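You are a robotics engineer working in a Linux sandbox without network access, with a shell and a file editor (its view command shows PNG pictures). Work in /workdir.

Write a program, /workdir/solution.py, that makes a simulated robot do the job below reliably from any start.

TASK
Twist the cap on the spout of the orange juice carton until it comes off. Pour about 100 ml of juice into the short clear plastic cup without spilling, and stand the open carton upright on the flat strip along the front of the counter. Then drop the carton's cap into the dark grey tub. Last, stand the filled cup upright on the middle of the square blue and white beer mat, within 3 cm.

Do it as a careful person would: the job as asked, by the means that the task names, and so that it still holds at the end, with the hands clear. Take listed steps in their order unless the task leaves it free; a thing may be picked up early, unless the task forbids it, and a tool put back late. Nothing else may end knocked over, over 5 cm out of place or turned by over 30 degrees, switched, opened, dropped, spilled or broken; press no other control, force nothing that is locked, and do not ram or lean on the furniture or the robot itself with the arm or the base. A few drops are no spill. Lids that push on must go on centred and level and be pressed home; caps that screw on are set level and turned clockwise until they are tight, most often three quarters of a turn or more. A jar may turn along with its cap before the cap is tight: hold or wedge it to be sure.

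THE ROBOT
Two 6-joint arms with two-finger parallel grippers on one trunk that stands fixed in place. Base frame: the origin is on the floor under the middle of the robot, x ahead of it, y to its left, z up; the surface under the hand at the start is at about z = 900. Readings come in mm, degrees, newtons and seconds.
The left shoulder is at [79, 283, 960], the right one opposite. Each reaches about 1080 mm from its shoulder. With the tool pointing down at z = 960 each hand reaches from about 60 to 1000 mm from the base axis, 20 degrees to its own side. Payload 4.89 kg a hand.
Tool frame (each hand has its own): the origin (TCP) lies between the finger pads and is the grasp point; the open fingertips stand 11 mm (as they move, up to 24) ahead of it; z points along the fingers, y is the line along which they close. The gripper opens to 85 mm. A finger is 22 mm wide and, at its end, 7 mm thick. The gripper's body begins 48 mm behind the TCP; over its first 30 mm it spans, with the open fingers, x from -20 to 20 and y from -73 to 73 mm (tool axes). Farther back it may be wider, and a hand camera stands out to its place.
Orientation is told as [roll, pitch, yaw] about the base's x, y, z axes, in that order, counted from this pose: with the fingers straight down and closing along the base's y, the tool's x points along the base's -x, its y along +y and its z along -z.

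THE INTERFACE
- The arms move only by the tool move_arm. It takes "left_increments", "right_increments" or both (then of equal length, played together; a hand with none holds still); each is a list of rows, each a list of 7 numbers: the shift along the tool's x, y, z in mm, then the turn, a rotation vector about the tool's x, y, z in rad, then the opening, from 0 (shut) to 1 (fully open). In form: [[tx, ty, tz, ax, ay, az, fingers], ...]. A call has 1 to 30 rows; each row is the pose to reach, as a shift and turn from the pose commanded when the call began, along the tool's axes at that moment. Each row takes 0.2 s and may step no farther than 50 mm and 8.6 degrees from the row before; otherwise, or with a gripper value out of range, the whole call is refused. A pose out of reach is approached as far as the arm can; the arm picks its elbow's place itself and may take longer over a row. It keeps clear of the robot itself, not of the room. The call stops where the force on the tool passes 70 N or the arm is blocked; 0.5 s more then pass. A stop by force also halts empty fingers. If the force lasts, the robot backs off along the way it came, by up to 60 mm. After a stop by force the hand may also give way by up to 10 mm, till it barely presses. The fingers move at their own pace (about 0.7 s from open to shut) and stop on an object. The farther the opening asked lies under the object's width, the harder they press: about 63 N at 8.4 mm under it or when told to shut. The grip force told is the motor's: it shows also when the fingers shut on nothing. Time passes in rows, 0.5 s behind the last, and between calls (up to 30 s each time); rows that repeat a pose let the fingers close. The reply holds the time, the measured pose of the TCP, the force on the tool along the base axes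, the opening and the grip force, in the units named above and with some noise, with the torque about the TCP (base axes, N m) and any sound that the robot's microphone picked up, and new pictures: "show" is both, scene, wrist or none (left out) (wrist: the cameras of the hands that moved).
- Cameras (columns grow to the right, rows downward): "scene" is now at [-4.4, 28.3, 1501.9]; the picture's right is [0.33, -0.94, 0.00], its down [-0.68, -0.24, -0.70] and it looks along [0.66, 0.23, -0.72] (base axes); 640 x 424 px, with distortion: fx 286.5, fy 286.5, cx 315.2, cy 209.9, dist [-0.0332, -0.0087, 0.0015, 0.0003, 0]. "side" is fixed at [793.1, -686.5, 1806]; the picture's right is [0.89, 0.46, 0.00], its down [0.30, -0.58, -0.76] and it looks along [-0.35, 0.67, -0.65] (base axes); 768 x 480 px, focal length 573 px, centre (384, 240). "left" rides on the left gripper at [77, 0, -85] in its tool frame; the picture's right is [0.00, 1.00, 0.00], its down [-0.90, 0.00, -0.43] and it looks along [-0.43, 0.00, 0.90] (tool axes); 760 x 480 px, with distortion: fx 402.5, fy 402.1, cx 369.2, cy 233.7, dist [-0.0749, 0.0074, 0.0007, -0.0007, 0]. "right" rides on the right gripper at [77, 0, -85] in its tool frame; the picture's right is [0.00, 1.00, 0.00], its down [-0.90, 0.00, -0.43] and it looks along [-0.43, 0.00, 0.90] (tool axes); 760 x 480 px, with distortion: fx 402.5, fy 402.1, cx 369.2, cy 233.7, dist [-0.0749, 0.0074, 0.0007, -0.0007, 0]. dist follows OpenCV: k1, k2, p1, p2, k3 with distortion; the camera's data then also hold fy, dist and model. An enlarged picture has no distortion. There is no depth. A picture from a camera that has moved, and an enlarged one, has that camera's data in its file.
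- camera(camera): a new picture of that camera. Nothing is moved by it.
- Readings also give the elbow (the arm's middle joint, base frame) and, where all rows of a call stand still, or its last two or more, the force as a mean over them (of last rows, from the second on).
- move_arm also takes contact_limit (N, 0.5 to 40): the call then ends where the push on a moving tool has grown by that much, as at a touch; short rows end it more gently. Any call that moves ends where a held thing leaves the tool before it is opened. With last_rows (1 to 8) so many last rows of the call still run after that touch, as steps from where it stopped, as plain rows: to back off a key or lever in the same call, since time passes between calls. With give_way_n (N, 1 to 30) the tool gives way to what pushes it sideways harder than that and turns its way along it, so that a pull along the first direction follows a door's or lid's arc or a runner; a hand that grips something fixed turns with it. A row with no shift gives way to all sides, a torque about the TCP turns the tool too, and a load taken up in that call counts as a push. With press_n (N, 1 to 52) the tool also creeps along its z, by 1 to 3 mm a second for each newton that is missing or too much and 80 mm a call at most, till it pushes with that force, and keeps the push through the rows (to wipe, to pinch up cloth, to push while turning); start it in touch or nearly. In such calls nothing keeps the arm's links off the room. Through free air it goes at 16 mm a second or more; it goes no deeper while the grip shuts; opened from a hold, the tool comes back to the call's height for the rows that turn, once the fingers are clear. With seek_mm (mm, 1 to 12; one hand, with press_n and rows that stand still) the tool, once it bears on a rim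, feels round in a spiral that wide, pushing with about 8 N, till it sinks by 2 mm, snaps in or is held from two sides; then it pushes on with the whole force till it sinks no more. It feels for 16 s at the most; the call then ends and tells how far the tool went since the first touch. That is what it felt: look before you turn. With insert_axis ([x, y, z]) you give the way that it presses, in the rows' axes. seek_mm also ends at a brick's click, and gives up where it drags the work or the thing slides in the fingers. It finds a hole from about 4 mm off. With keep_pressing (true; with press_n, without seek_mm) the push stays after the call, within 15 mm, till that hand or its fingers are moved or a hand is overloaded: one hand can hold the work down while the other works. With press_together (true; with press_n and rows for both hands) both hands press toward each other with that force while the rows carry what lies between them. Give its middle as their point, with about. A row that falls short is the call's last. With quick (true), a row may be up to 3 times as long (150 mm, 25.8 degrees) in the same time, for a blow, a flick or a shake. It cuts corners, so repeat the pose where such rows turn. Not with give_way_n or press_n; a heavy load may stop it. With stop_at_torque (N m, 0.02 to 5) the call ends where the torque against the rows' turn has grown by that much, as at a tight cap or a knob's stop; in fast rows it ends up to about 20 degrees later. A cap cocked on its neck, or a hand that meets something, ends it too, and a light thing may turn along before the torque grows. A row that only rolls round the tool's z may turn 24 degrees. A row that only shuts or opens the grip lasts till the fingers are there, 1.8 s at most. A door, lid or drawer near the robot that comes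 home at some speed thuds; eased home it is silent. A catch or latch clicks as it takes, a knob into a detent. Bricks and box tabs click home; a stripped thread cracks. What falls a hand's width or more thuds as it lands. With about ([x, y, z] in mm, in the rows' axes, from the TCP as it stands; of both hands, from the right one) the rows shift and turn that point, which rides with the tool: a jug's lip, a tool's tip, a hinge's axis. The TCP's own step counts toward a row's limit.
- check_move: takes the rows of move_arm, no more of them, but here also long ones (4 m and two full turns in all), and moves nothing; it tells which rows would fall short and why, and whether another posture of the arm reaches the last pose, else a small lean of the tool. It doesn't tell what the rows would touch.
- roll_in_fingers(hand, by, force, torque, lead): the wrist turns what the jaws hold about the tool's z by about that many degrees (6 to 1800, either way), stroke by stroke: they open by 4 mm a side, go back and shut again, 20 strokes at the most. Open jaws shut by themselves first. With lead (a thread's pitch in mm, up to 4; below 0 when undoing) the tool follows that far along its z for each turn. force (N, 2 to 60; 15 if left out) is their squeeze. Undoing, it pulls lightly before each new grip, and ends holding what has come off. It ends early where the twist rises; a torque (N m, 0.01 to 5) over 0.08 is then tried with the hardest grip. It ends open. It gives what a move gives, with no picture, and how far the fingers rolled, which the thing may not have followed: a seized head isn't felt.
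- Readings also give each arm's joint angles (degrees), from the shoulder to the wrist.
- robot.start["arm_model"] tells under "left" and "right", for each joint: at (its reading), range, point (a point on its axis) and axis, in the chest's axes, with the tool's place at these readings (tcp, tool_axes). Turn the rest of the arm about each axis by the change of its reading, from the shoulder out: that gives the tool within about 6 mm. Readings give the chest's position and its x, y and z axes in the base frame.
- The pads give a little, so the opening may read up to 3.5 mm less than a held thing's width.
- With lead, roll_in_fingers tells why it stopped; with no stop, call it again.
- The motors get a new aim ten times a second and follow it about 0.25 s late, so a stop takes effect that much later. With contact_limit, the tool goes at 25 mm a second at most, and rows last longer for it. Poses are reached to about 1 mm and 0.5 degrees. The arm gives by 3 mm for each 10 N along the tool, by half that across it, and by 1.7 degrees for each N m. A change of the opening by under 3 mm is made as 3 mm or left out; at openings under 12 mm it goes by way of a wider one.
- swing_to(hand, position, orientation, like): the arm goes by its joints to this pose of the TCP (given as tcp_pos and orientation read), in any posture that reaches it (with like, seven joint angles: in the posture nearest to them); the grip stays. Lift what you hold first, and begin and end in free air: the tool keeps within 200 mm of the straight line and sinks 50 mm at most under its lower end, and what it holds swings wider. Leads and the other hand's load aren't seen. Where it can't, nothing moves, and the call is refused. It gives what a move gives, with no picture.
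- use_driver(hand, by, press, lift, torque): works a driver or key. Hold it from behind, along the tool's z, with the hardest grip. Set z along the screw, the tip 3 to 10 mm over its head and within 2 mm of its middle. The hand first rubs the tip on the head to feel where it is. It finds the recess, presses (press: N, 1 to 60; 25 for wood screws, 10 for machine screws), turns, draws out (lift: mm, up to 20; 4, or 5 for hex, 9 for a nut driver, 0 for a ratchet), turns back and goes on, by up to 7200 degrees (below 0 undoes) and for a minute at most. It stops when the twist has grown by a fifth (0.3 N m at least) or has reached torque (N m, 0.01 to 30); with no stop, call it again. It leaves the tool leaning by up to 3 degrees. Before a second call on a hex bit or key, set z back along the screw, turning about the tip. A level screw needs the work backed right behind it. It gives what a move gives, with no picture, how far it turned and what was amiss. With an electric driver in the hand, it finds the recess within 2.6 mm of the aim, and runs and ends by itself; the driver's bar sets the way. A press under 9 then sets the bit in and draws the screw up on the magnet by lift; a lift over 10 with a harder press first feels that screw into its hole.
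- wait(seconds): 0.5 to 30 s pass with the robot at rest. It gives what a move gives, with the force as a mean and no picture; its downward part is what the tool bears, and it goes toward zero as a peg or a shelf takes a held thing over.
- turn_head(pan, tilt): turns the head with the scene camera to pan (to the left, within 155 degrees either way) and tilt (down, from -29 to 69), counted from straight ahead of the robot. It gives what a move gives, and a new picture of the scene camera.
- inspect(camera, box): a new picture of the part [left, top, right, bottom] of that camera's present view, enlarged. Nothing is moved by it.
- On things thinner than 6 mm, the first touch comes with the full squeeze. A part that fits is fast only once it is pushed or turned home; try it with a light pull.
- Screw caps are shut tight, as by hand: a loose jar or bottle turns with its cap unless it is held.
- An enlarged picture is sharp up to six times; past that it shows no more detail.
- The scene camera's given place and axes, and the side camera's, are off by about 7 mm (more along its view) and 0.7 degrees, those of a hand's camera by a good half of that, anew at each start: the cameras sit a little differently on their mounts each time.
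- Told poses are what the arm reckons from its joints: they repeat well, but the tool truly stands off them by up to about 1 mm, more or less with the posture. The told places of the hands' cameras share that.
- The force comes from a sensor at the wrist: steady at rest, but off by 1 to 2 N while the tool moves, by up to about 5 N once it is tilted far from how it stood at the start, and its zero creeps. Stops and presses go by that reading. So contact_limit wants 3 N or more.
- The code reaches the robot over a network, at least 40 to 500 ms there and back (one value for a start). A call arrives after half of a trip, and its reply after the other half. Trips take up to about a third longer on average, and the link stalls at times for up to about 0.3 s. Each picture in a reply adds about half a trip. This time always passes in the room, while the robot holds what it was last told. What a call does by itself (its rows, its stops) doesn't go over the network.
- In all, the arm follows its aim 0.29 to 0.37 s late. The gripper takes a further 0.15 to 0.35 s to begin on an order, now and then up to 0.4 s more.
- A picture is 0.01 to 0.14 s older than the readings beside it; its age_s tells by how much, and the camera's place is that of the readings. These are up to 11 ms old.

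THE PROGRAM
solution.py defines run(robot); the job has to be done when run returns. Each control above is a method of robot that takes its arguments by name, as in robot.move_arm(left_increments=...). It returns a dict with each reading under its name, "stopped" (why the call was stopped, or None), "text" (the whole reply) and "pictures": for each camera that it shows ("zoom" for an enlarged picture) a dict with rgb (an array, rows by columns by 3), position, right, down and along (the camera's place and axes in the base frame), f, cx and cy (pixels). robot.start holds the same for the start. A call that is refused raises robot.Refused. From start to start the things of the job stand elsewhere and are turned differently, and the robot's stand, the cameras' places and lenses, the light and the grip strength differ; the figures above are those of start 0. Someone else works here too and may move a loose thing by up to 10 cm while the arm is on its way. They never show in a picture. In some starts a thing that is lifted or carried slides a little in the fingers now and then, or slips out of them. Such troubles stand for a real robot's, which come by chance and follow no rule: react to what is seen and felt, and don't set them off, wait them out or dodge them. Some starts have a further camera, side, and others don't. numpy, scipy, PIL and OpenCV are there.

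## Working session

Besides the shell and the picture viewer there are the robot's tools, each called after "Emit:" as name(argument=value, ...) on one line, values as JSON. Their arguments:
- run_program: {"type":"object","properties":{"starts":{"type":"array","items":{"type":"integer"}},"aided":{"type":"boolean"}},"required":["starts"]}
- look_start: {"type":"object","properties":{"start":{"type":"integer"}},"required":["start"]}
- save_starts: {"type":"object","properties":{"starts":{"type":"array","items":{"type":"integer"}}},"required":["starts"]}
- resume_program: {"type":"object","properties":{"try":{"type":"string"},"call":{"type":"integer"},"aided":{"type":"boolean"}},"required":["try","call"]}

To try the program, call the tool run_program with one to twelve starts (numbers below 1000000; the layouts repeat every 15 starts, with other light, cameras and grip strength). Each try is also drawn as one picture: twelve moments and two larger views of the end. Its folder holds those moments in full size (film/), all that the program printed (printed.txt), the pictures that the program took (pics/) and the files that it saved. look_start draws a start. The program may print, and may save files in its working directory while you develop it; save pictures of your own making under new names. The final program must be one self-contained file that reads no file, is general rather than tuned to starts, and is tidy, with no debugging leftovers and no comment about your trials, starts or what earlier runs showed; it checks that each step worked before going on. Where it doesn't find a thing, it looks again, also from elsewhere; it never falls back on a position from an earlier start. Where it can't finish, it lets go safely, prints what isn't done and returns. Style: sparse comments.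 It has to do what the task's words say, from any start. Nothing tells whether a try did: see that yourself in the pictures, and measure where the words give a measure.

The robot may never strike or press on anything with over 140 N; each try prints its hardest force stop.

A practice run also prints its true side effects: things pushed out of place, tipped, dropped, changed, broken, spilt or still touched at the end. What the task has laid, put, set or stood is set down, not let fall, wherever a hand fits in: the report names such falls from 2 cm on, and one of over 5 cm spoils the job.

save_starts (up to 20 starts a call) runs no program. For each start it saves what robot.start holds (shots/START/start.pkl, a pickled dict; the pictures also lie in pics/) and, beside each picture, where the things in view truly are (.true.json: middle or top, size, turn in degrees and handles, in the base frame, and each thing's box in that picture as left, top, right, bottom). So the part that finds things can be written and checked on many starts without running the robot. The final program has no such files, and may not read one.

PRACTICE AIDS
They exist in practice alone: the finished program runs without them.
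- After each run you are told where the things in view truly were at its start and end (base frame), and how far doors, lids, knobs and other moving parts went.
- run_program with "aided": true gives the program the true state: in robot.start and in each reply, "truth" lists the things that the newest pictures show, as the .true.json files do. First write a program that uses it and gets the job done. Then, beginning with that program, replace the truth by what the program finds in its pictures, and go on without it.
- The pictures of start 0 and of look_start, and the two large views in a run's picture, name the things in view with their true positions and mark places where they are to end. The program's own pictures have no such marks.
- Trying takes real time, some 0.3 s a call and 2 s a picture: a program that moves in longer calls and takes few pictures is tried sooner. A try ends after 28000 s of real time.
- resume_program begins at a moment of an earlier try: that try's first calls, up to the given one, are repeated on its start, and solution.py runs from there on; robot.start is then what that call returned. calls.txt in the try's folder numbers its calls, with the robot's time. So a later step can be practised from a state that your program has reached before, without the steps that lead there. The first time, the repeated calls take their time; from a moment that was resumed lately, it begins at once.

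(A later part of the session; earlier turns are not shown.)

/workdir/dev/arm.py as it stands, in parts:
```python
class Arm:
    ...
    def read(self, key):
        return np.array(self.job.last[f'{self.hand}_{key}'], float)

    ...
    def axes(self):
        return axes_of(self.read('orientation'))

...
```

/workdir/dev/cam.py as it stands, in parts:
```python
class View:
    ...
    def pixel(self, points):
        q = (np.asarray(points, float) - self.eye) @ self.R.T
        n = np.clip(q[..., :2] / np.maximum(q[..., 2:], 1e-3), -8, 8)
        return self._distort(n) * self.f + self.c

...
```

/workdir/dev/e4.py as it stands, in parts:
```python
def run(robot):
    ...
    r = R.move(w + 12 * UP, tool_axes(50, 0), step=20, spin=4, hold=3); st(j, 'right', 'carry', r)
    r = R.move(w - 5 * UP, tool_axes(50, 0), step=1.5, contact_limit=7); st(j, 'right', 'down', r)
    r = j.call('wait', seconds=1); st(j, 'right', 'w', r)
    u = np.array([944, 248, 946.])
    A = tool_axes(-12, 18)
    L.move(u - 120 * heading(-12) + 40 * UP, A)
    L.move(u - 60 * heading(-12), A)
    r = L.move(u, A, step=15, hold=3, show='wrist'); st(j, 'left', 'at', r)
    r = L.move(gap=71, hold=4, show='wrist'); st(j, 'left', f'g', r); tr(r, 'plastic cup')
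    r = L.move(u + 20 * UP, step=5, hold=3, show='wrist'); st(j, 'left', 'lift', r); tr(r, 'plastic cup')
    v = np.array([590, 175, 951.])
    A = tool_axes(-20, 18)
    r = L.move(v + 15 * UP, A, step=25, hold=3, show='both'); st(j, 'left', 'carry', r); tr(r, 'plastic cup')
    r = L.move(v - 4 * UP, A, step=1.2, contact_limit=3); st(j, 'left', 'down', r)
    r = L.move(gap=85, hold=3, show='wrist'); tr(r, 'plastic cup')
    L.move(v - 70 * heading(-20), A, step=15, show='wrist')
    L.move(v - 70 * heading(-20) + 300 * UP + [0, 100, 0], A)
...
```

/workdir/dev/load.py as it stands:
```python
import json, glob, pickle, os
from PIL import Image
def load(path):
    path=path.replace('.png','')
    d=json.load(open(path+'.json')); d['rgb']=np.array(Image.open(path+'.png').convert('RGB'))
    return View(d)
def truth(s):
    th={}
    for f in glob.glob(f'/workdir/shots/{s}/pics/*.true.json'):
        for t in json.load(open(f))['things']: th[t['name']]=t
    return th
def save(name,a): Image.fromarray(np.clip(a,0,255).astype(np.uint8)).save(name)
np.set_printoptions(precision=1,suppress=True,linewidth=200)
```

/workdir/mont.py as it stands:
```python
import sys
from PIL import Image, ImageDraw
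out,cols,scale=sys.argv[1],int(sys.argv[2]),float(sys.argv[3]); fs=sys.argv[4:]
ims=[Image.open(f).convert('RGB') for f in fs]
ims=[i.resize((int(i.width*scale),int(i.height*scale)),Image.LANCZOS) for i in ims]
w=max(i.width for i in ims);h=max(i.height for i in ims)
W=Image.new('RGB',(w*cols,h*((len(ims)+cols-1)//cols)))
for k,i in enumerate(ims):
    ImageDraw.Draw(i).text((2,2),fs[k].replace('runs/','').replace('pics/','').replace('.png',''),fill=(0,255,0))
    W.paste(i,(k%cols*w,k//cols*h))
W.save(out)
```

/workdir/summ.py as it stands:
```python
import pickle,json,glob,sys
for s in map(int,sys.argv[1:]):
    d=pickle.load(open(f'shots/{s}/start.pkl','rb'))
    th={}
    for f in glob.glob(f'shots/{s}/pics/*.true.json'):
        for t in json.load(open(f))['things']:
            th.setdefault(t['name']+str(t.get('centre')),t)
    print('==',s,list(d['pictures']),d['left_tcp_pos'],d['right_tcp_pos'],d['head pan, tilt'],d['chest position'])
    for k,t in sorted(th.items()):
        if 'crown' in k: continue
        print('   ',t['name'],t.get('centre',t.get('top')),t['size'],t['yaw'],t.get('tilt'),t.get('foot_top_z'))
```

```bash
cd /workdir; cat > /tmp/t.py <<'E'
for f in ('base','cam','load'): exec(open(f'/workdir/dev/{f}.py').read())
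def hsv(v):
    im=cv2.GaussianBlur(v.rgb.astype(np.float32),(0,0),0.8)
    px=im[::4,::4].reshape(-1,3); hi=px.max(1); lo=px.min(1)
    ok=(hi-lo<0.35*hi)&(hi<245)&(hi>50)
    w=np.median(px[ok]/px[ok].mean(1,keepdims=True),0)
    return cv2.cvtColor((im/w).astype(np.float32),cv2.COLOR_RGB2HSV),w
rows={}
for s in range(60):
    t=truth(s)
    for c in ('scene','left','right'):
        v=load(f'shots/{s}/pics/000_{c}'); H,w=hsv(v)
        rows.setdefault(c+'w',[]).append(w*100)
        lid=np.array(t['lid']['centre'])
        uv=v.pixel(lid); r=int(v.f[0]*45/np.linalg.norm(lid-v.eye))
        if r<uv[0]<v.w-r and r<uv[1]<v.h-r:
            P=H[int(uv[1])-r:int(uv[1])+r,int(uv[0])-r:int(uv[0])+r].reshape(-1,3)
            P=P[(P[:,1]>0.5)&(P[:,2]>40)]
            if len(P)>200 and (P[:,0]>35).sum()>20:
                rows.setdefault(c+' cap',[]).append(np.median(P[P[:,0]>35],0)*[1,100,1]); rows.setdefault(c+' top',[]).append(np.median(P[P[:,0]<35],0)*[1,100,1])
        for n,rr in (('beer mat',70),('scrap tub',30)):
            p=np.array(t[n]['centre']); uv=v.pixel(p); r=int(v.f[0]*rr/np.linalg.norm(p-v.eye))
            if r<uv[0]<v.w-r and r<uv[1]<v.h-r:
                P=H[int(uv[1])-r:int(uv[1])+r,int(uv[0])-r:int(uv[0])+r].reshape(-1,3)
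                if n=='beer mat':
                    rows.setdefault(c+' counter',[]).append(np.median(P,0)*[1,100,1])
                    P=P[(abs(P[:,0]-215)<35)&(P[:,1]>0.2)]
                if len(P)>20: rows.setdefault(c+' '+n,[]).append(np.percentile(P,75,axis=0)*[1,100,1])
for k,r in rows.items(): print(k,len(r),np.min(r,0),np.median(r,0),np.max(r,0))
E
python3 /tmp/t.py; python3 mont.py /tmp/m.png 5 0.5 $(for s in $(seq 20 34); do echo shots/$s/pics/000_left.png shots/$s/pics/000_right.png; done); python3 summ.py $(seq 15 59) | grep -E "==|block" | cut -c1-130 | awk '/==/{printf "\n%s %s %s %s %s %s %s %s %s ",$2,$7,$8,$9,$10,$11,$12,$13,$14} /block/{printf "%s %s",$3,$4}'; grep -ho '"f": [0-9.]*' shots/*/pics/000_scene.json | sort -k2 -n | sed -n '1p;$p';  grep -ho '"f": [0-9.]*' shots/*/pics/000_left.json | sort -k2 -n | sed -n '1p;$p'
```

```text
scenew 60 [104.2  99.8  84.7] [109.5 101.4  89.1] [114.4 102.8  95.1]
scene cap 60 [ 42.2  66.4 118.1] [ 43.4  72.3 137.4] [ 44.7  79.5 200. ]
scene top 60 [22.7 62.8 96.6] [ 24.4  70.3 119.6] [ 26.3  79.  174.1]
scene counter 60 [47.5  1.7 95.3] [ 87.4   3.4 120.6] [168.1   5.  190.4]
scene beer mat 60 [216.3  24.3  72.9] [217.9  33.8  95.5] [221.6  43.4 142.6]
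scene scrap tub 60 [61.3  5.7 10.9] [182.9  11.6  30.5] [243.6  46.7  48.1]
leftw 60 [102.6  99.3  80.3] [110.5 101.1  87.4] [119.1 102.6  95.5]
left cap 55 [43.3 71.  93.9] [ 45.5  83.7 130. ] [ 46.7  88.5 160.8]
left top 55 [24.  74.1 83.8] [ 27.4  89.3 109.3] [ 28.3  93.9 135.5]
rightw 60 [102.3  99.3  83.2] [109.9 101.5  88.7] [116.  103.5  95.6]
right cap 24 [41.8 67.7 90.7] [ 43.9  81.5 126.7] [ 44.9  83.9 161. ]
right top 24 [24.1 75.9 76.8] [ 26.1  82.9 112.2] [ 26.7  87.1 136.5]
left scrap tub 57 [57.  25.  12.7] [117.1  57.6  25. ] [226.8  73.3  83.5]
right counter 53 [54.1  1.6 70.6] [135.7   2.7 115.3] [191.9   6.1 151.6]
right beer mat 53 [219.2  42.5  59.2] [220.9  58.4  96. ] [222.4  67.8 125.3]
left counter 39 [28.7  3.2 79.8] [ 84.1   4.8 109.9] [196.8  88.4 142.1]
left beer mat 39 [219.4  35.4  66.7] [220.7  49.3  90.5] [222.4  63.3 116.6]
right scrap tub 7 [36.3 13.3  8.7] [74.  52.1 84.9] [226.7  73.1 128.4]

15 [384.5, 277.4, 1303.4] [384.0, -56.4, 1281.0] [19.6, 51.7] 
16 [446.7, 338.5, 1281.7] [386.3, -40.1, 1288.9] [12.5, 47.6] [666.0, 460.0,
17 [351.2, 165.6, 1314.9] [512.6, -281.9, 1229.6] [12.5, 40.4] 
18 [380.0, 284.1, 1330.3] [384.1, -55.2, 1244.0] [17.0, 46.1] 
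19 [409.8, 239.7, 1288.4] [377.2, -91.7, 1272.5] [12.6, 39.5] 
20 [379.1, 285.2, 1335.4] [387.6, -15.4, 1244.0] [14.1, 49.7] 
21 [374.0, 290.9, 1356.7] [385.5, -38.4, 1243.2] [13.3, 46.5] 
22 [461.5, 318.0, 1244.4] [373.7, -103.1, 1243.4] [13.9, 42.7] [610.0, 503.0,
23 [396.3, 396.3, 1278.8] [382.4, -70.6, 1243.8] [18.5, 45.4] [492.0, 510.0,
24 [394.1, 263.9, 1284.1] [384.9, -45.3, 1244.3] [17.2, 38.8] 
25 [363.5, 305.5, 1349.4] [383.2, -59.9, 1244.3] [17.5, 45.4] 
26 [356.7, 312.8, 1306.3] [382.2, -66.6, 1280.0] [14.8, 45.3] [534.0, 460.0,
27 [367.7, 299.7, 1353.6] [381.2, -72.6, 1299.7] [17.2, 40.9] 
28 [316.3, 225.0, 1344.7] [382.6, -66.5, 1289.0] [15.1, 35.9] 
29 [401.2, 391.0, 1283.7] [387.4, -15.8, 1312.0] [15.9, 48.3] [516.0, 460.0,
30 [378.6, 285.4, 1311.8] [385.6, -45.2, 1271.4] [16.1, 42.0] 
31 [372.9, 292.9, 1320.3] [384.0, -53.0, 1286.6] [14.1, 42.3] 
32 [394.7, 263.8, 1305.5] [383.2, -281.9, 1305.1] [12.4, 43.0] [500.0, 410.0,
33 [457.9, 323.2, 1274.6] [380.1, -78.1, 1244.2] [15.8, 41.6] 
34 [401.6, 252.1, 1290.6] [381.8, -68.0, 1243.7] [16.7, 37.7] 
35 [379.8, 284.1, 1335.3] [383.8, -52.1, 1243.4] [15.2, 46.4] 
36 [393.8, 264.1, 1278.5] [385.6, -39.4, 1243.8] [14.6, 48.5] [495.0, 460.0,
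37 [321.7, 217.4, 1313.0] [377.6, -86.3, 1243.8] [17.0, 45.4] 
38 [349.1, 321.0, 1327.4] [381.8, -66.8, 1296.2] [20.2, 45.9] 
39 [425.5, 365.5, 1299.1] [386.4, -35.9, 1291.4] [16.2, 39.7] [560.0, 510.0,
40 [321.5, 348.5, 1371.0] [387.3, -19.8, 1296.1] [15.9, 36.8] 
41 [518.3, 341.4, 1244.6] [385.9, -43.1, 1295.3] [19.4, 46.3] [534.0, 460.0,
42 [383.2, 278.9, 1354.7] [374.9, -100.7, 1314.2] [13.9, 40.4] 
43 [411.7, 380.8, 1290.9] [384.3, -53.0, 1305.3] [16.8, 38.7] [610.0, 499.0,
44 [375.8, 289.5, 1303.0] [386.2, -41.0, 1244.1] [12.7, 44.3] [516.0, 460.0,
45 [383.1, 279.8, 1294.5] [385.8, -46.5, 1274.7] [12.2, 44.7] 
46 [322.4, 216.0, 1351.3] [376.9, -91.7, 1243.9] [15.6, 44.9] 
47 [335.4, 194.5, 1308.5] [513.0, -281.6, 1229.8] [6.7, 43.9] 
48 [322.5, 215.7, 1327.3] [385.3, -44.1, 1244.1] [19.4, 42.8] 
49 [377.9, 286.6, 1335.9] [382.2, -66.9, 1298.6] [12.3, 45.0] 
50 [390.2, 270.6, 1302.1] [383.5, -59.3, 1244.3] [14.3, 42.4] 
51 [443.9, 341.8, 1285.3] [380.8, -73.6, 1269.0] [15.7, 41.9] [495.0, 460.0,
52 [406.4, 245.3, 1280.4] [380.7, -75.5, 1243.9] [14.1, 43.7] 
53 [367.1, 300.6, 1339.1] [387.9, -11.5, 1244.2] [15.4, 47.6] 
54 [360.0, 308.9, 1337.9] [386.2, -37.3, 1244.2] [15.5, 46.4] 
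55 [404.8, 387.2, 1289.0] [383.4, -59.3, 1287.6] [9.9, 40.9] 
56 [369.2, 297.6, 1346.2] [385.1, -50.4, 1244.3] [10.3, 47.7] 
57 [324.3, 213.5, 1324.9] [376.6, -92.8, 1243.8] [12.5, 39.8] 
58 [401.2, 391.5, 1302.7] [387.7, -28.0, 1298.4] [14.6, 43.7] [610.0, 499.0,
59 [374.7, 290.8, 1343.4] [388.3, -5.2, 1292.7] [11.8, 45.6] "f": 284.3
"f": 356.8
"f": 402.5
"f": 402.5
```

View /tmp/m.png

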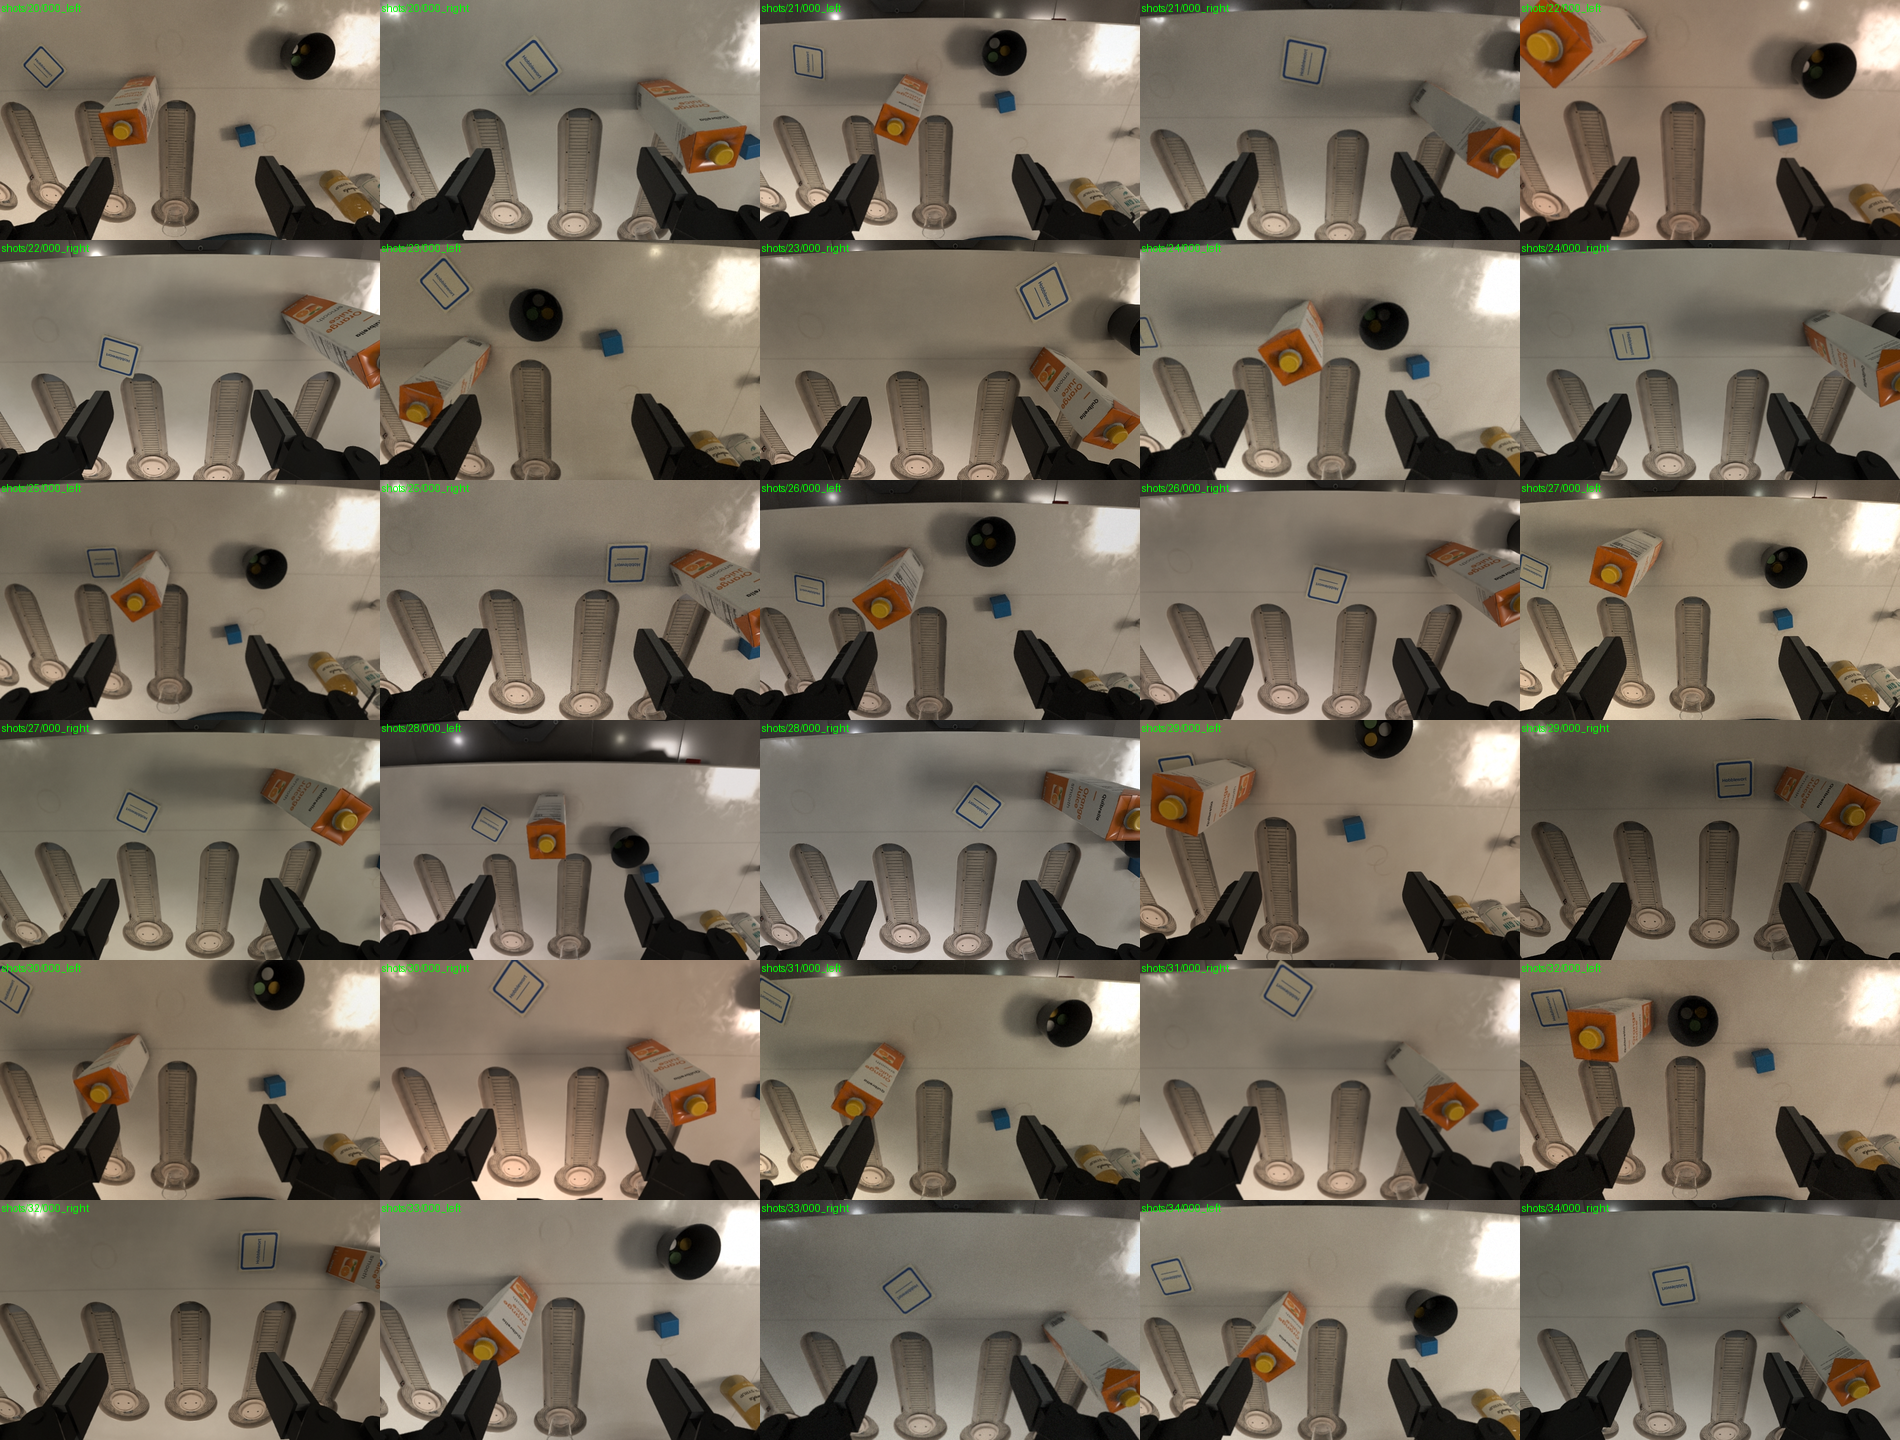

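```bash
mkdir -p /workdir/src; cd /workdir; cat > src/a_head.py <<'E'
"""Open the juice carton, pour 100 ml into the cup, bin the cap and serve the cup on the beer mat.

Lengths are in mm and angles in degrees, in the base frame unless said otherwise.
"""
import itertools
import math

import cv2
import numpy as np
from scipy import ndimage, optimize
from scipy.spatial.transform import Rotation

COUNTER = 900.0
STRIP_DEPTH = 240.0
CARTON_HALF, CARTON_TOP, SPOUT_TOP, SPOUT_RADIUS = 34.5, 219.0, 233.0, 11.0
CAP_RADIUS, CAP_HEIGHT, CAP_MIDDLE = 13.5, 11.0, 231.0
CUP_HEIGHT, CUP_RIM = 75.0, 40.0
CUP_FLOOR, CUP_FLOOR_RADIUS, CUP_FLARE = 1.0, 26.0, 0.15
TUB_RADIUS, TUB_HEIGHT = 51.0, 75.0
MAT_HALF, MAT_FRAME, MAT_THICK = 47.0, 41.0, 2.0
WANTED_ML = 100.0

UP = np.array([0.0, 0.0, 1.0])
TOOL_DOWN = np.diag([-1.0, 1.0, -1.0])


class Trouble(Exception):
    """A step that cannot be finished."""


# ---------------------------------------------------------------- geometry

def unit(v):
    v = np.asarray(v, float)
    return v / np.linalg.norm(v, axis=-1, keepdims=True)


def toward(yaw):
    a = np.radians(yaw)
    return np.stack([np.cos(a), np.sin(a), np.zeros_like(a)], -1)


def bearing(v):
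    return math.degrees(math.atan2(v[1], v[0]))


def wrap(angle, period=360.0):
    return (angle + period / 2) % period - period / 2


def over(place, height):
    """The point that high above the counter at a place."""
    return np.array([place[0], place[1], COUNTER + height])


def apart(a, b):
    return np.linalg.norm(np.asarray(a)[..., :2] - np.asarray(b)[..., :2], axis=-1)


def circle(centre, radius, count=48):
    return centre + radius * toward(np.arange(count) * 360.0 / count)


def turn(axis, angle):
    return cv2.Rodrigues(unit(axis) * math.radians(angle))[0]


def side_axes(yaw, dip=0.0):
    """Tool axes with the fingers along yaw, dipped under the horizon, and the camera on top."""
    y = toward(yaw - 90)
    z = turn(y, -dip) @ toward(yaw)
    return np.column_stack([np.cross(y, z), y, z])


def down_axes(yaw):
    """Tool axes with the fingers down and the camera looking along yaw."""
    return turn(UP, yaw) @ TOOL_DOWN


def axes_of(orientation):
    return Rotation.from_euler('xyz', orientation, degrees=True).as_matrix() @ TOOL_DOWN


def orientation_of(axes):
    m = axes @ TOOL_DOWN
    pitch = math.atan2(-m[2, 0], math.hypot(m[0, 0], m[1, 0]))
    roll = math.atan2(m[2, 1], m[2, 2])
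    m = m @ turn([1, 0, 0], -math.degrees(roll))
    return [math.degrees(a) for a in (roll, pitch, math.atan2(-m[0, 1], m[1, 1]))]


def grid(low, high, cell, height):
    x, y = np.meshgrid(np.arange(low[0], high[0], cell), np.arange(low[1], high[1], cell), indexing='ij')
    return np.stack([x, y, np.full(x.shape, COUNTER + height)], -1)


def offsets(reach, cell):
    n = int(reach / cell)
    return np.mgrid[-n:n + 1, -n:n + 1] * float(cell)


def climb(score, start, steps, halvings=4):
    """Pattern search for a maximum; gives its place and value."""
    best, steps = np.array(start, float), np.array(steps, float)
    value = score(best)
    for _ in range(halvings):
        for _ in range(6):
            trials = [best + sign * step for step in np.diag(steps) for sign in (1, -1)]
            values = [score(t) for t in trials]
            if max(values) <= value:
                break
            best, value = trials[int(np.argmax(values))], max(values)
        steps /= 2
    return best, value


def ramp(x, low, high):
    return np.clip((x - low) / (high - low), 0, 1)
E
cat > src/b_see.py <<'E'


# ---------------------------------------------------------------- seeing

SEARCH_AREA = ((150, -750), (1150, 850))


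class View:
    """A picture, white-balanced on the counter, with its camera."""

    def __init__(self, picture, shift=0.0):
        self.eye = np.array(picture['position'], float) + shift
        self.axes = np.array([picture['right'], picture['down'], picture['along']], float)
        self.focal = np.array([picture['f'], picture.get('fy', picture['f'])], float)
        self.centre = np.array([picture['cx'], picture['cy']], float)
        self.dist = np.array(picture.get('dist', np.zeros(5)), float)
        rgb = cv2.GaussianBlur(np.asarray(picture['rgb'], np.float32), (0, 0), 0.7)
        self.size = np.array(rgb.shape[1::-1])
        some = rgb[::4, ::4].reshape(-1, 3)
        top = some.max(1)
        pale = some[(top - some.min(1) < 0.38 * top) & (top > 50) & (top < 245)]
        if len(pale) > 100:
            rgb = rgb / np.median(pale / pale.mean(1, keepdims=True), 0)
        self.white = float(np.median(pale)) if len(pale) > 100 else 120.0
        self.rgb = rgb
        self.grey = rgb.mean(2)
        self.hue, self.sat, self.val = cv2.split(cv2.cvtColor(rgb, cv2.COLOR_RGB2HSV))

    def _distort(self, n):
        x, y = n[..., 0], n[..., 1]
        k1, k2, p1, p2, k3 = self.dist
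        r2 = np.minimum(x * x + y * y, 2.5)
        s = 1 + r2 * (k1 + r2 * (k2 + r2 * k3))
        return np.stack([x * s + 2 * p1 * x * y + p2 * (r2 + 2 * x * x),
                         y * s + p1 * (r2 + 2 * y * y) + 2 * p2 * x * y], -1)

    def pixel(self, points):
        q = (np.asarray(points, float) - self.eye) @ self.axes.T
        n = np.clip(q[..., :2] / np.maximum(q[..., 2:], 1e-3), -8, 8)
        return self._distort(n) * self.focal + self.centre

    def ray(self, pixels):
        want = (np.asarray(pixels, float) - self.centre) / self.focal
        n = want.copy()
        for _ in range(8):
            n += want - self._distort(n)
        return unit(np.concatenate([n, np.ones_like(n[..., :1])], -1) @ self.axes)

    def at_height(self, pixels, height):
        d = self.ray(pixels)
        return self.eye + d * (COUNTER + height - self.eye[2]) / np.minimum(d[..., 2:], -1e-3)

    def scale(self, point):
        """Pixels per mm at a point."""
        return self.focal[0] / max((point - self.eye) @ self.axes[2], 1.0)

    def shows(self, points, margin=2):
        uv = self.pixel(points)
        return np.all((uv > margin) & (uv < self.size - 1 - margin), -1)

    def sample(self, image, points, outside=0.0):
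        uv = self.pixel(points)
        return ndimage.map_coordinates(image, [uv[..., 1], uv[..., 0]], order=1, cval=outside, output=np.float32)

    def warm(self, low, high):
        """How surely each pixel has a strong colour within a range of hues."""
        return (ramp(self.hue, low - 3, low + 3) * ramp(self.hue, high + 3, high - 3)
                * ramp(self.sat, 0.25, 0.55) * ramp(self.val, 15, 30))


def filtered(image, mask):
    """The mean of an image under a mask, at every place."""
    return cv2.filter2D(image, -1, (mask / mask.sum()).astype(np.float32), borderType=cv2.BORDER_CONSTANT)


def peak(score, points):
    i = np.unravel_index(np.argmax(score), score.shape)
    return points[i].copy(), float(score[i])


def blobs(mask, least):
    """Outlines of a mask's patches, the largest first."""
    found, _ = cv2.findContours(mask.astype(np.uint8), cv2.RETR_EXTERNAL, cv2.CHAIN_APPROX_NONE)
    found = sorted((c for c in found if cv2.contourArea(c) >= least), key=cv2.contourArea, reverse=True)
    return [c[:, 0].astype(np.float32) for c in found]


def find_caps(view, height):
    """Middles of the yellow patches that fit a level cap at that height, the best fit first."""
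    ways = toward(np.arange(0, 360, 15.0))[:, :2].T
    half = CAP_HEIGHT / 2
    shape = np.vstack([circle(-half * UP, CAP_RADIUS), circle((half - 2) * UP, CAP_RADIUS),
                       circle(half * UP, CAP_RADIUS - 2)])
    mask = ndimage.binary_opening(view.warm(37, 62) > 0.5, np.ones((3, 3)))
    found = []
    for outline in blobs(mask, 20)[:12]:
        guess = view.at_height(outline.mean(0), height)
        scale = view.scale(guess)
        if not 0.4 < cv2.contourArea(outline) / (math.pi * (CAP_RADIUS * scale) ** 2) < 2.2:
            continue
        extent = (outline @ ways).max(0) + 0.5

        def misfit(xy):
            return ((view.pixel(over(xy, height) + shape) @ ways).max(0) - extent) / scale

        fit = optimize.least_squares(misfit, guess[:2], loss='soft_l1', diff_step=1e-4)
        error = np.abs(fit.fun).mean()
        if error < 2.5:
            found.append((error, over(fit.x, height)))
    return [place for _, place in sorted(found, key=lambda f: f[0])]


def find_carton(view):
    """The cap's middle and the yaw of the standing, capped carton."""
    orange = view.warm(8, 36)
    along = np.linspace(-CARTON_HALF + 3, CARTON_HALF - 3, 16)[:, None, None]

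    def outline_score(p):
        out, side = toward(p[2] + np.arange(4) * 90.0), toward(p[2] + 90 + np.arange(4) * 90.0)
        edge = over(p, CARTON_TOP) + out * CARTON_HALF + side * along
        inner, outer = (view.sample(orange, [edge + out * d * k for k in (1, 2, 3)]) for d in (-1.2, 1.2))
        return float((inner - outer).mean())

    for cap in find_caps(view, CAP_MIDDLE):
        if view.sample(orange, circle(over(cap, CARTON_TOP), 28)).mean() < 0.45:
            continue
        yaw = max(np.arange(0, 90, 3.0), key=lambda a: outline_score([cap[0], cap[1], a]))
        fit, score = climb(outline_score, [cap[0], cap[1], yaw], [2, 2, 2])
        if score > 0.3 and apart(fit, cap) < 9:
            return cap, fit[2] % 90
    return None


def find_mat(view, area=SEARCH_AREA):
    """The middle of the mat, by its thin blue frame."""
    cell = 2.0
    points = grid(*area, cell, MAT_THICK)
    red, _, blue = cv2.split(view.rgb)
    blueness = view.sample(ramp((blue - red) / (blue + red + 20), 0.04, 0.16), points)
    x, y = offsets(75, cell)
    best, score = None, 0.35
    for c, s, _ in toward(np.arange(0, 90, 4.0)):
        off = np.maximum(abs(c * x + s * y), abs(c * y - s * x)) - MAT_FRAME
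        beside = np.maximum(filtered(blueness, abs(off - 10) < 3), filtered(blueness, abs(off + 10) < 3))
        place, value = peak(filtered(blueness, abs(off) < 2.5) - 1.5 * beside, points)
        if value > score:
            best, score = place, value
    return best


def find_tub(view, area=SEARCH_AREA):
    """The middle of the tub's mouth: a dark disc whose far half stands out against the counter."""
    cell = 2.0
    points = grid(*area, cell, TUB_HEIGHT)
    dark = view.sample(ramp(view.val / view.white, 0.55, 0.3), points, outside=0.5)
    x, y = offsets(75, cell)
    radius, angle = np.hypot(x, y), np.degrees(np.arctan2(y, x))
    away = unit(points[..., :2] - view.eye[:2])
    total, weights = 0.0, 0.0
    for a in np.arange(0, 360, 30.0):
        sector = abs(wrap(angle - a)) < 15
        step = (filtered(dark, sector & (abs(radius - TUB_RADIUS + 5) < 4))
                - filtered(dark, sector & (abs(radius - TUB_RADIUS - 5) < 4)))
        weight = ramp(away @ toward(a)[:2], -0.5, 0.0)
        total, weights = total + weight * step, weights + weight
    place, score = peak(total / weights * filtered(dark, radius < TUB_RADIUS - 5), points)
    return place if score > 0.55 else None


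def find_front(view):
    """A point on the counter's front edge, and the level direction from it into the counter."""
    depth, width = np.meshgrid(np.arange(120, 480, 2.0), np.arange(-400, 500, 10.0), indexing='ij')
    light = np.log(view.grey + 10)
    best, score = None, 0.35
    for yaw in np.arange(-12, 12.1, 1.0):
        points = COUNTER * UP + depth[..., None] * toward(yaw) + width[..., None] * toward(yaw + 90)
        seen = view.sample(light, points, outside=np.nan)
        rise = seen[6:] - seen[:-6]
        rise = np.nansum(rise, 1) / np.maximum(np.isfinite(rise).sum(1), 40)
        if rise.max() > score:
            best, score = (over(depth[np.argmax(rise) + 8, 0] * toward(yaw), 0), toward(yaw)), rise.max()
    return best


def plain_ground(view, points):
    """Where the counter shows bare and even; points is a level grid of 4 mm cells."""
    light = view.sample(np.log(view.grey + 10), points)
    slope = ndimage.gaussian_gradient_magnitude(light, 1.0)
    return ((slope < 0.035) & (view.sample(view.sat, points) < 0.25)
            & (view.sample(view.val, points) > 0.35 * view.white))
E
cat > dev/lib.py <<'E'
import glob
for f in sorted(glob.glob('/workdir/src/*.py')): exec(open(f).read())
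exec(open('/workdir/dev/load.py').read())
E
cat > /tmp/t.py <<'E'
exec(open('/workdir/dev/lib.py').read())
import time
res={}
for s in range(60):
    t=truth(s); line=f'{s} '
    for c in ('scene','left','right'):
        v=load(f'shots/{s}/pics/000_{c}')
        t0=time.time()
        for n,f,z in (('lid',find_carton,0),('beer mat',find_mat,0),('scrap tub',find_tub,37)):
            r=f(v); p=np.array(t[n]['centre'])+z*UP
            vis=v.shows(circle(p,50)).all()
            if r is None:
                if vis: print('miss',s,c,n)
                continue
            e=list((r[0] if n=='lid' else r)[:2]-p[:2])+([wrap(r[1]-t['juice carton']['yaw'],90)] if n=='lid' else [])
            if np.hypot(*e[:2])>(30 if c=='scene' else 12): print('far',s,c,n,np.array(e),vis)
            else: res.setdefault(c+' '+n,[]).append(e)
        if c=='scene':
            r=find_front(v); res.setdefault('front',[]).append([r[0][0]-t['counter front strip']['top'][0]+120,bearing(r[1])])
print(time.time()-t0)
for k,r in res.items(): print(k,len(r),'mean',np.mean(r,0),'sd',np.std(r,0),'max',np.abs(r).max(0))
E
python3 /tmp/t.py
```

```text
miss 5 left scrap tub
far 7 right lid [ -4.7 -12.2   3. ] False
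miss 8 left lid
far 9 left beer mat [-2. 12.] False
far 15 right lid [ 5.6 13.2 -0.2] True
far 23 left lid [  5.8 -14.3   0. ] True
far 23 left beer mat [ -1. -12.] True
miss 25 scene beer mat
miss 27 scene beer mat
miss 29 scene beer mat
miss 29 left beer mat
far 30 right lid [ -1.  -12.2   0.5] True
far 34 right lid [ -2.5 -14.1  -0.2] False
far 37 left beer mat [-12.   5.] True
far 37 left scrap tub [ -5. -13.] True
miss 38 left lid
far 42 left beer mat [ -4. -16.] True
miss 43 left beer mat
miss 47 scene beer mat
far 48 right lid [ 9.1 15.3 -3. ] False
miss 49 left lid
far 52 right beer mat [ 8. -9.] True
miss 53 scene beer mat
miss 53 left lid
far 53 right scrap tub [  3. -16.] False
miss 58 left beer mat
far 58 right scrap tub [ -5. -16.] False
1.491105556488037
scene lid 60 mean [ 0.5  0.7 -0.4] sd [8.9 7.5 1.2] max [24.8 23.1  4.5]
scene beer mat 55 mean [ 1.7 -0.2] sd [8.9 8.2] max [26. 18.]
scene scrap tub 60 mean [-0.8 -1. ] sd [8.5 9.9] max [23. 24.]
front 60 mean [-3.6 -0.3] sd [7.8 0.7] max [20.  2.]
left lid 55 mean [-0.5 -0.4 -0.1] sd [3.1 3.2 0.6] max [7.9 7.7 1.5]
right lid 35 mean [-0.1  0.  -0.2] sd [3.5 4.6 2. ] max [ 9.  10.2  7. ]
right beer mat 56 mean [-0.  -1.3] sd [3.2 3.2] max [8. 8.]
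left beer mat 43 mean [-0.2 -0.9] sd [3.8 5.1] max [ 8. 12.]
left scrap tub 55 mean [-0.4 -0.6] sd [4.1 4.6] max [11. 11.]<string>:35: RuntimeWarning: invalid value encountered in divide
```

```bash
cd /workdir; cat >> src/b_see.py <<'E'


def mount_error(view, tcp, axes, gap):
    """How far a hand's camera sits off its told place (tool axes), from the fingertips' outline."""
    light = np.log(view.grey + 10)
    edges, outward = [], []
    for side in (1, -1):
        pad, back = side * gap / 2, side * (gap / 2 + 7)
        corners = np.array([[11, back, 2], [11, back, 11], [11, pad, 11], [-11, pad, 11], [-11, pad, -15]])
        for a, b in zip(corners, corners[1:]):
            edge = tcp + (a + (b - a) * np.linspace(0.2, 0.8, 8)[:, None]) @ axes.T
            du, dv = unit(view.pixel(edge[-1]) - view.pixel(edge[0]))
            edges.append(edge)
            outward.append(side * (dv * view.axes[0] - du * view.axes[1]) / view.scale(edge[0]))
    edges, outward = np.array(edges), np.array(outward)[:, None]

    def score(error, widths=(1, 2, 3)):
        at = edges - axes @ error
        step = [view.sample(light, at + outward * w) - view.sample(light, at - outward * w) for w in widths]
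        return float(np.mean(step))

    start = max((np.array([x, y, 0.0]) for x in range(-12, 13, 2) for y in range(-10, 11, 2)),
                key=lambda e: score(e, (3, 6, 9)))
    fit = optimize.minimize(lambda e: -score(e, (3, 6, 9)), start, method='Nelder-Mead',
                            options={'initial_simplex': start + 2 * np.eye(4, 3), 'xatol': 0.05})
    fit = optimize.minimize(lambda e: -score(e), fit.x, method='Nelder-Mead',
                            options={'initial_simplex': fit.x + np.eye(4, 3), 'xatol': 0.05})
    return fit.x if -fit.fun > 0.3 and np.linalg.norm(fit.x) < 15 else np.zeros(3)
E
sed -i 's/def load(path):/def load(path,shift=0.0):/; s/return View(d)/return View(d,shift)/' dev/load.py
cat > /tmp/t.py <<'E'
exec(open('/workdir/dev/lib.py').read())
import time
res={}
for s in range(60):
    t=truth(s); d=pickle.load(open(f'shots/{s}/start.pkl','rb'))
    for c in ('left','right'):
        v=load(f'shots/{s}/pics/000_{c}'); A=axes_of(d[c+'_orientation'])
        t0=time.time()
        m=mount_error(v,np.array(d[c+'_tcp_pos']),A,d[c+'_finger_gap']); dt=time.time()-t0
        if not m.any(): print('nofit',s,c)
        res.setdefault('m',[]).append(m)
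        v=load(f'shots/{s}/pics/000_{c}',A@m)
        if s==3 and c=='left':
            im=cv2.resize(v.rgb[280:420,130:270],None,fx=6,fy=6)*2
            pad=-d[c+'_finger_gap']/2; back=pad-7
            P=v.pixel(np.array(d[c+'_tcp_pos'])+np.array([[11, back, 2], [11, back, 11], [11, pad, 11], [-11, pad, 11], [-11, pad, -15]])@A.T)
            cv2.polylines(im,[((P-[130,280]+.5)*6).astype(np.int32)],False,(0,255,0)); save('/tmp/m.png',im)
        r=find_carton(v); p=np.array(t['lid']['centre'])
        if r is None or not v.shows(circle(p,50)).all(): continue
        res.setdefault(c,[]).append(r[0][:2]-p[:2])
print(dt)
for k,r in res.items(): print(k,len(r),'mean',np.mean(r,0),'sd',np.std(r,0),'max',np.abs(r).max(0))
print(np.cov(np.array(res['m']).T))
E
python3 /tmp/t.py
```

```text
nofit 0 left
nofit 0 right
nofit 1 left
nofit 1 right
nofit 2 left
nofit 2 right
nofit 3 left
nofit 3 right
nofit 4 left
nofit 4 right
nofit 5 left
nofit 5 right
nofit 6 left
nofit 6 right
nofit 7 left
nofit 7 right
nofit 8 left
nofit 8 right
nofit 9 left
nofit 9 right
nofit 10 left
nofit 10 right
nofit 11 left
nofit 11 right
nofit 12 left
nofit 12 right
nofit 13 left
nofit 13 right
nofit 14 left
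nofit 14 right
nofit 15 left
nofit 15 right
nofit 16 left
nofit 16 right
nofit 17 left
nofit 17 right
nofit 18 left
nofit 18 right
nofit 19 left
nofit 19 right
nofit 20 left
nofit 20 right
nofit 21 left
nofit 21 right
nofit 22 left
nofit 22 right
nofit 23 left
nofit 23 right
nofit 24 left
nofit 24 right
nofit 25 left
nofit 25 right
nofit 26 left
nofit 26 right
nofit 27 left
nofit 27 right
nofit 28 left
nofit 28 right
nofit 29 left
nofit 29 right
nofit 30 left
nofit 30 right
nofit 31 left
nofit 31 right
nofit 32 left
nofit 32 right
nofit 33 left
nofit 33 right
nofit 34 left
nofit 34 right
nofit 35 left
nofit 35 right
nofit 36 left
nofit 36 right
nofit 37 left
nofit 37 right
nofit 38 left
nofit 38 right
nofit 39 left
nofit 39 right
nofit 40 left
nofit 40 right
nofit 41 left
nofit 41 right
nofit 42 left
nofit 42 right
nofit 43 left
nofit 43 right
nofit 44 left
nofit 44 right
nofit 45 left
nofit 45 right
nofit 46 left
nofit 46 right
nofit 47 left
nofit 47 right
nofit 48 left
nofit 48 right
nofit 49 left
nofit 49 right
nofit 50 left
nofit 50 right
nofit 51 left
nofit 51 right
nofit 52 left
nofit 52 right
nofit 53 left
nofit 53 right
nofit 54 left
nofit 54 right
nofit 55 left
nofit 55 right
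nofit 56 left
nofit 56 right
nofit 57 left
nofit 57 right
nofit 58 left
nofit 58 right
nofit 59 left
nofit 59 right
0.09022784233093262
m 120 mean [0. 0. 0.] sd [0. 0. 0.] max [0. 0. 0.]
left 52 mean [-0.3 -0.8] sd [3.2 3.7] max [ 7.9 14.3]
right 16 mean [0.8 1.4] sd [3.7 6.2] max [ 9.  13.2]
[[0. 0. 0.]
 [0. 0. 0.]
 [0. 0. 0.]]
```

View /tmp/m.png

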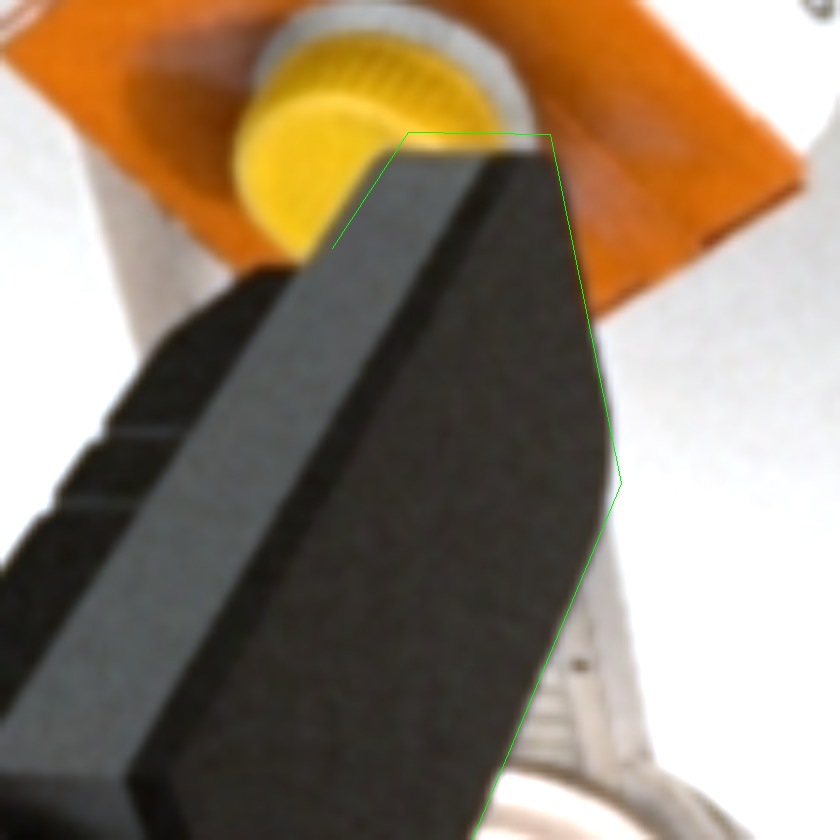

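```bash
cd /workdir; sed -i 's/side \* (dv \* view.axes\[0\] - du \* view.axes\[1\])/side * (du * view.axes[1] - dv * view.axes[0])/' src/b_see.py; python3 /tmp/t.py 2>&1 | tail -12
```

```text
nofit 52 right
nofit 55 right
0.07205438613891602
m 120 mean [0.3 0.3 2. ] sd [3.2 2.7 4.5] max [ 9.6  7.8 11.6]
left 52 mean [-1.9  0.3] sd [1.9 2.1] max [10.4 12.4]
right 14 mean [-1.4 -1.4] sd [1.8 2.3] max [4.3 6.4]
[[10.3  0.3 -6.7]
 [ 0.3  7.2 -0.6]
 [-6.7 -0.6 20.8]]
```

```bash
cd /workdir; python3 - <<'E'
s=open('src/b_see.py').read()
s=s.replace('''outline."""
    light = np.log(view.grey + 10)
''','''outline."""
    light = np.minimum(view.grey / view.white, 1.2)
''').replace("-fit.fun > 0.3 and np.linalg.norm(fit.x) < 15","-fit.fun > 0.15 and np.linalg.norm(fit.x) < 25")
open('src/b_see.py','w').write(s)
E
cat >> /tmp/t.py <<'E'
for k in ('left','right'):
    r=np.array(res[k]); print(np.median(r,0),1.48*np.median(abs(r-np.median(r,0)),0))
E
python3 /tmp/t.py 2>&1 | tail -12
```

```text
0.07687258720397949
m 120 mean [0.6 0.2 1.8] sd [3.4 2.9 4.3] max [12.8 10.8 12. ]
left 52 mean [-2.1 -0.1] sd [1.9 2.5] max [10.2 12.3]
right 14 mean [-1.4 -1.5] sd [1.7 2.2] max [4.4 6.6]
[[11.9  0.5 -6.5]
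 [ 0.5  8.7 -1.1]
 [-6.5 -1.1 19. ]]
[-1.9  0.6] [1.5 1.6]
[-1.1 -1.4] [1.5 2.6]
```

```bash
cd /workdir; python3 - <<'E'
s=open('src/b_see.py').read()
s=s.replace("[[11, back, 2], [11, back, 11], [11, pad, 11], [-11, pad, 11], [-11, pad, -15]]","[[10.5, back, 1], [10.5, back, 9.5], [10.5, pad, 9.5], [-11, pad, 9.5], [-11, pad, -15]]")
s+='''

def rim_scores(view, points, cell):
    """How much of a thin ring of the cup's size lies round each point of a level grid."""
    light = np.log(view.grey + 10)
    shrink = view.scale(points[len(points) // 2, points.shape[1] // 2]) * cell
    if shrink > 1.5:
        light = cv2.GaussianBlur(light, (0, 0), 0.35 * shrink)
    flat = view.sample(light, points, outside=float(np.median(light)))
    width = 2 * int(3 / cell) + 1
    lines = flat - cv2.GaussianBlur(ndimage.median_filter(flat, width), (0, 0), 0.5)
    gx, gy = ndimage.sobel(lines, 0) / 8, ndimage.sobel(lines, 1) / 8
    xx, yy, xy = (cv2.GaussianBlur(a, (0, 0), 1.2) for a in (gx * gx, gy * gy, gx * gy))
    energy = xx + yy + 4 * np.median((xx + yy)[view.shows(points)]) + 1e-5
    x, y = offsets(CUP_RIM + 4, cell)
    ring = np.exp(-0.5 * ((np.hypot(x, y) - CUP_RIM + 1) / max(cell, 0.8)) ** 2)
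    twice = 2 * np.arctan2(y, x)
    return sum(cv2.filter2D(part / energy, -1, ring * wave / ring.sum(), borderType=cv2.BORDER_CONSTANT)
               for part, wave in ((xx - yy, np.cos(twice)), (2 * xy, np.sin(twice))))
'''
open('src/b_see.py','w').write(s)
E
python3 /tmp/t.py 2>&1 | tail -8
cat > /tmp/t2.py <<'E'
exec(open('/workdir/dev/lib.py').read())
import time
def rep(v,p,cell,area):
    pts=grid(*area,cell,72); t0=time.time(); sc=rim_scores(v,pts,cell)
    near=apart(pts,p)<35
    a,b=peak(np.where(near,sc,-1),pts),peak(np.where(near,-1,sc),pts)
    return a[0][:2]-p[:2],round(a[1],2),b[0][:2],round(b[1],2),round(time.time()-t0,1)
for f,p in (('002_start0/pics/001_zoom',(944,248)),('002_start0/pics/013_left',(944,248)),('002_start0/pics/014_left',(944,248)),('005_start0/pics/027_left',(589,175)),('005_start0/pics/031_left',(589,175)),('007_start0/pics/102_zoom',(589,175)),('007_start0/pics/113_zoom',(589,175)),('002_start0/pics/016_right',(944,248))):
    p=np.array(p); print(f,rep(load('runs/'+f),p,1.0,(p-300,p+300)))
for s in range(0,60,3):
    p=np.array(truth(s)['plastic cup']['centre'])
    print(s,rep(load(f'shots/{s}/pics/000_scene'),p,2.0,SEARCH_AREA))
E
python3 /tmp/t2.py
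```

```text
m 120 mean [-0.1  0.3  0.8] sd [3.1 2.7 4.5] max [10.7  7.8  9.9]
left 52 mean [-0.6 -0.3] sd [1.4 1.3] max [3.9 4.1]
right 15 mean [ 0.1 -0.3] sd [1.5 2.1] max [3.1 4.4]
[[10.   0.  -6.3]
 [ 0.   7.6 -0.6]
 [-6.3 -0.6 20.6]]
[-0.5 -0.2] [1.5 1.5]
[ 0.3 -0.4] [1.2 2.6]
002_start0/pics/001_zoom (array([10., -5.]), 0.85, array([820., 218.]), 0.47, 0.2)
002_start0/pics/013_left (array([-1.,  0.]), 0.77, array([863., 111.]), 0.74, 0.3)
002_start0/pics/014_left (array([-4., -1.]), 0.76, array([862., 259.]), 0.55, 0.2)
005_start0/pics/027_left (array([ 4., -5.]), 0.67, array([517., 182.]), 0.34, 0.2)
005_start0/pics/031_left (array([ 0., -2.]), 0.61, array([509., 214.]), 0.42, 0.2)
007_start0/pics/102_zoom (array([11.,  0.]), 0.51, array([482., 232.]), 0.33, 0.2)
007_start0/pics/113_zoom (array([12., -1.]), 0.61, array([482., 231.]), 0.34, 0.2)
002_start0/pics/016_right (array([-13.,   8.]), 0.19, array([768.,  31.]), 0.41, 0.3)
0 (array([ 0., -6.]), 0.2, array([ 280., -118.]), 0.62, 0.2)
3 (array([-24.,  10.]), 0.17, array([ 382., -130.]), 0.61, 0.1)
6 (array([-14., -22.]), 0.1, array([338., -84.]), 0.55, 0.1)
9 (array([32., 14.]), 0.17, array([ 442., -180.]), 0.59, 0.1)
12 (array([-6., 18.]), 0.1, array([ 416., -166.]), 0.57, 0.1)
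15 (array([16.,  0.]), 0.18, array([ 284., -120.]), 0.62, 0.1)
18 (array([  0., -16.]), 0.14, array([ 382., -146.]), 0.6, 0.1)
21 (array([0., 8.]), 0.16, array([340., -66.]), 0.58, 0.1)
24 (array([-16.,  12.]), 0.16, array([ 418., -174.]), 0.58, 0.1)
27 (array([-6.,  2.]), 0.11, array([ 414., -164.]), 0.59, 0.1)
30 (array([-34.,  -6.]), 0.16, array([ 284., -130.]), 0.61, 0.1)
33 (array([-22.,  -2.]), 0.13, array([ 386., -140.]), 0.61, 0.1)
36 (array([-32., -10.]), 0.16, array([326., -68.]), 0.59, 0.1)
39 (array([2., 8.]), 0.18, array([ 422., -186.]), 0.6, 0.1)
42 (array([-4., 10.]), 0.16, array([ 418., -162.]), 0.61, 0.1)
45 (array([0., 2.]), 0.19, array([ 276., -118.]), 0.63, 0.1)
48 (array([-14.,  -2.]), 0.17, array([ 386., -138.]), 0.61, 0.1)
51 (array([-20.,   8.]), 0.19, array([338., -64.]), 0.59, 0.1)
54 (array([ 0., -8.]), 0.1, array([ 420., -194.]), 0.56, 0.1)
57 (array([-18.,   4.]), 0.17, array([ 406., -166.]), 0.61, 0.1)
```

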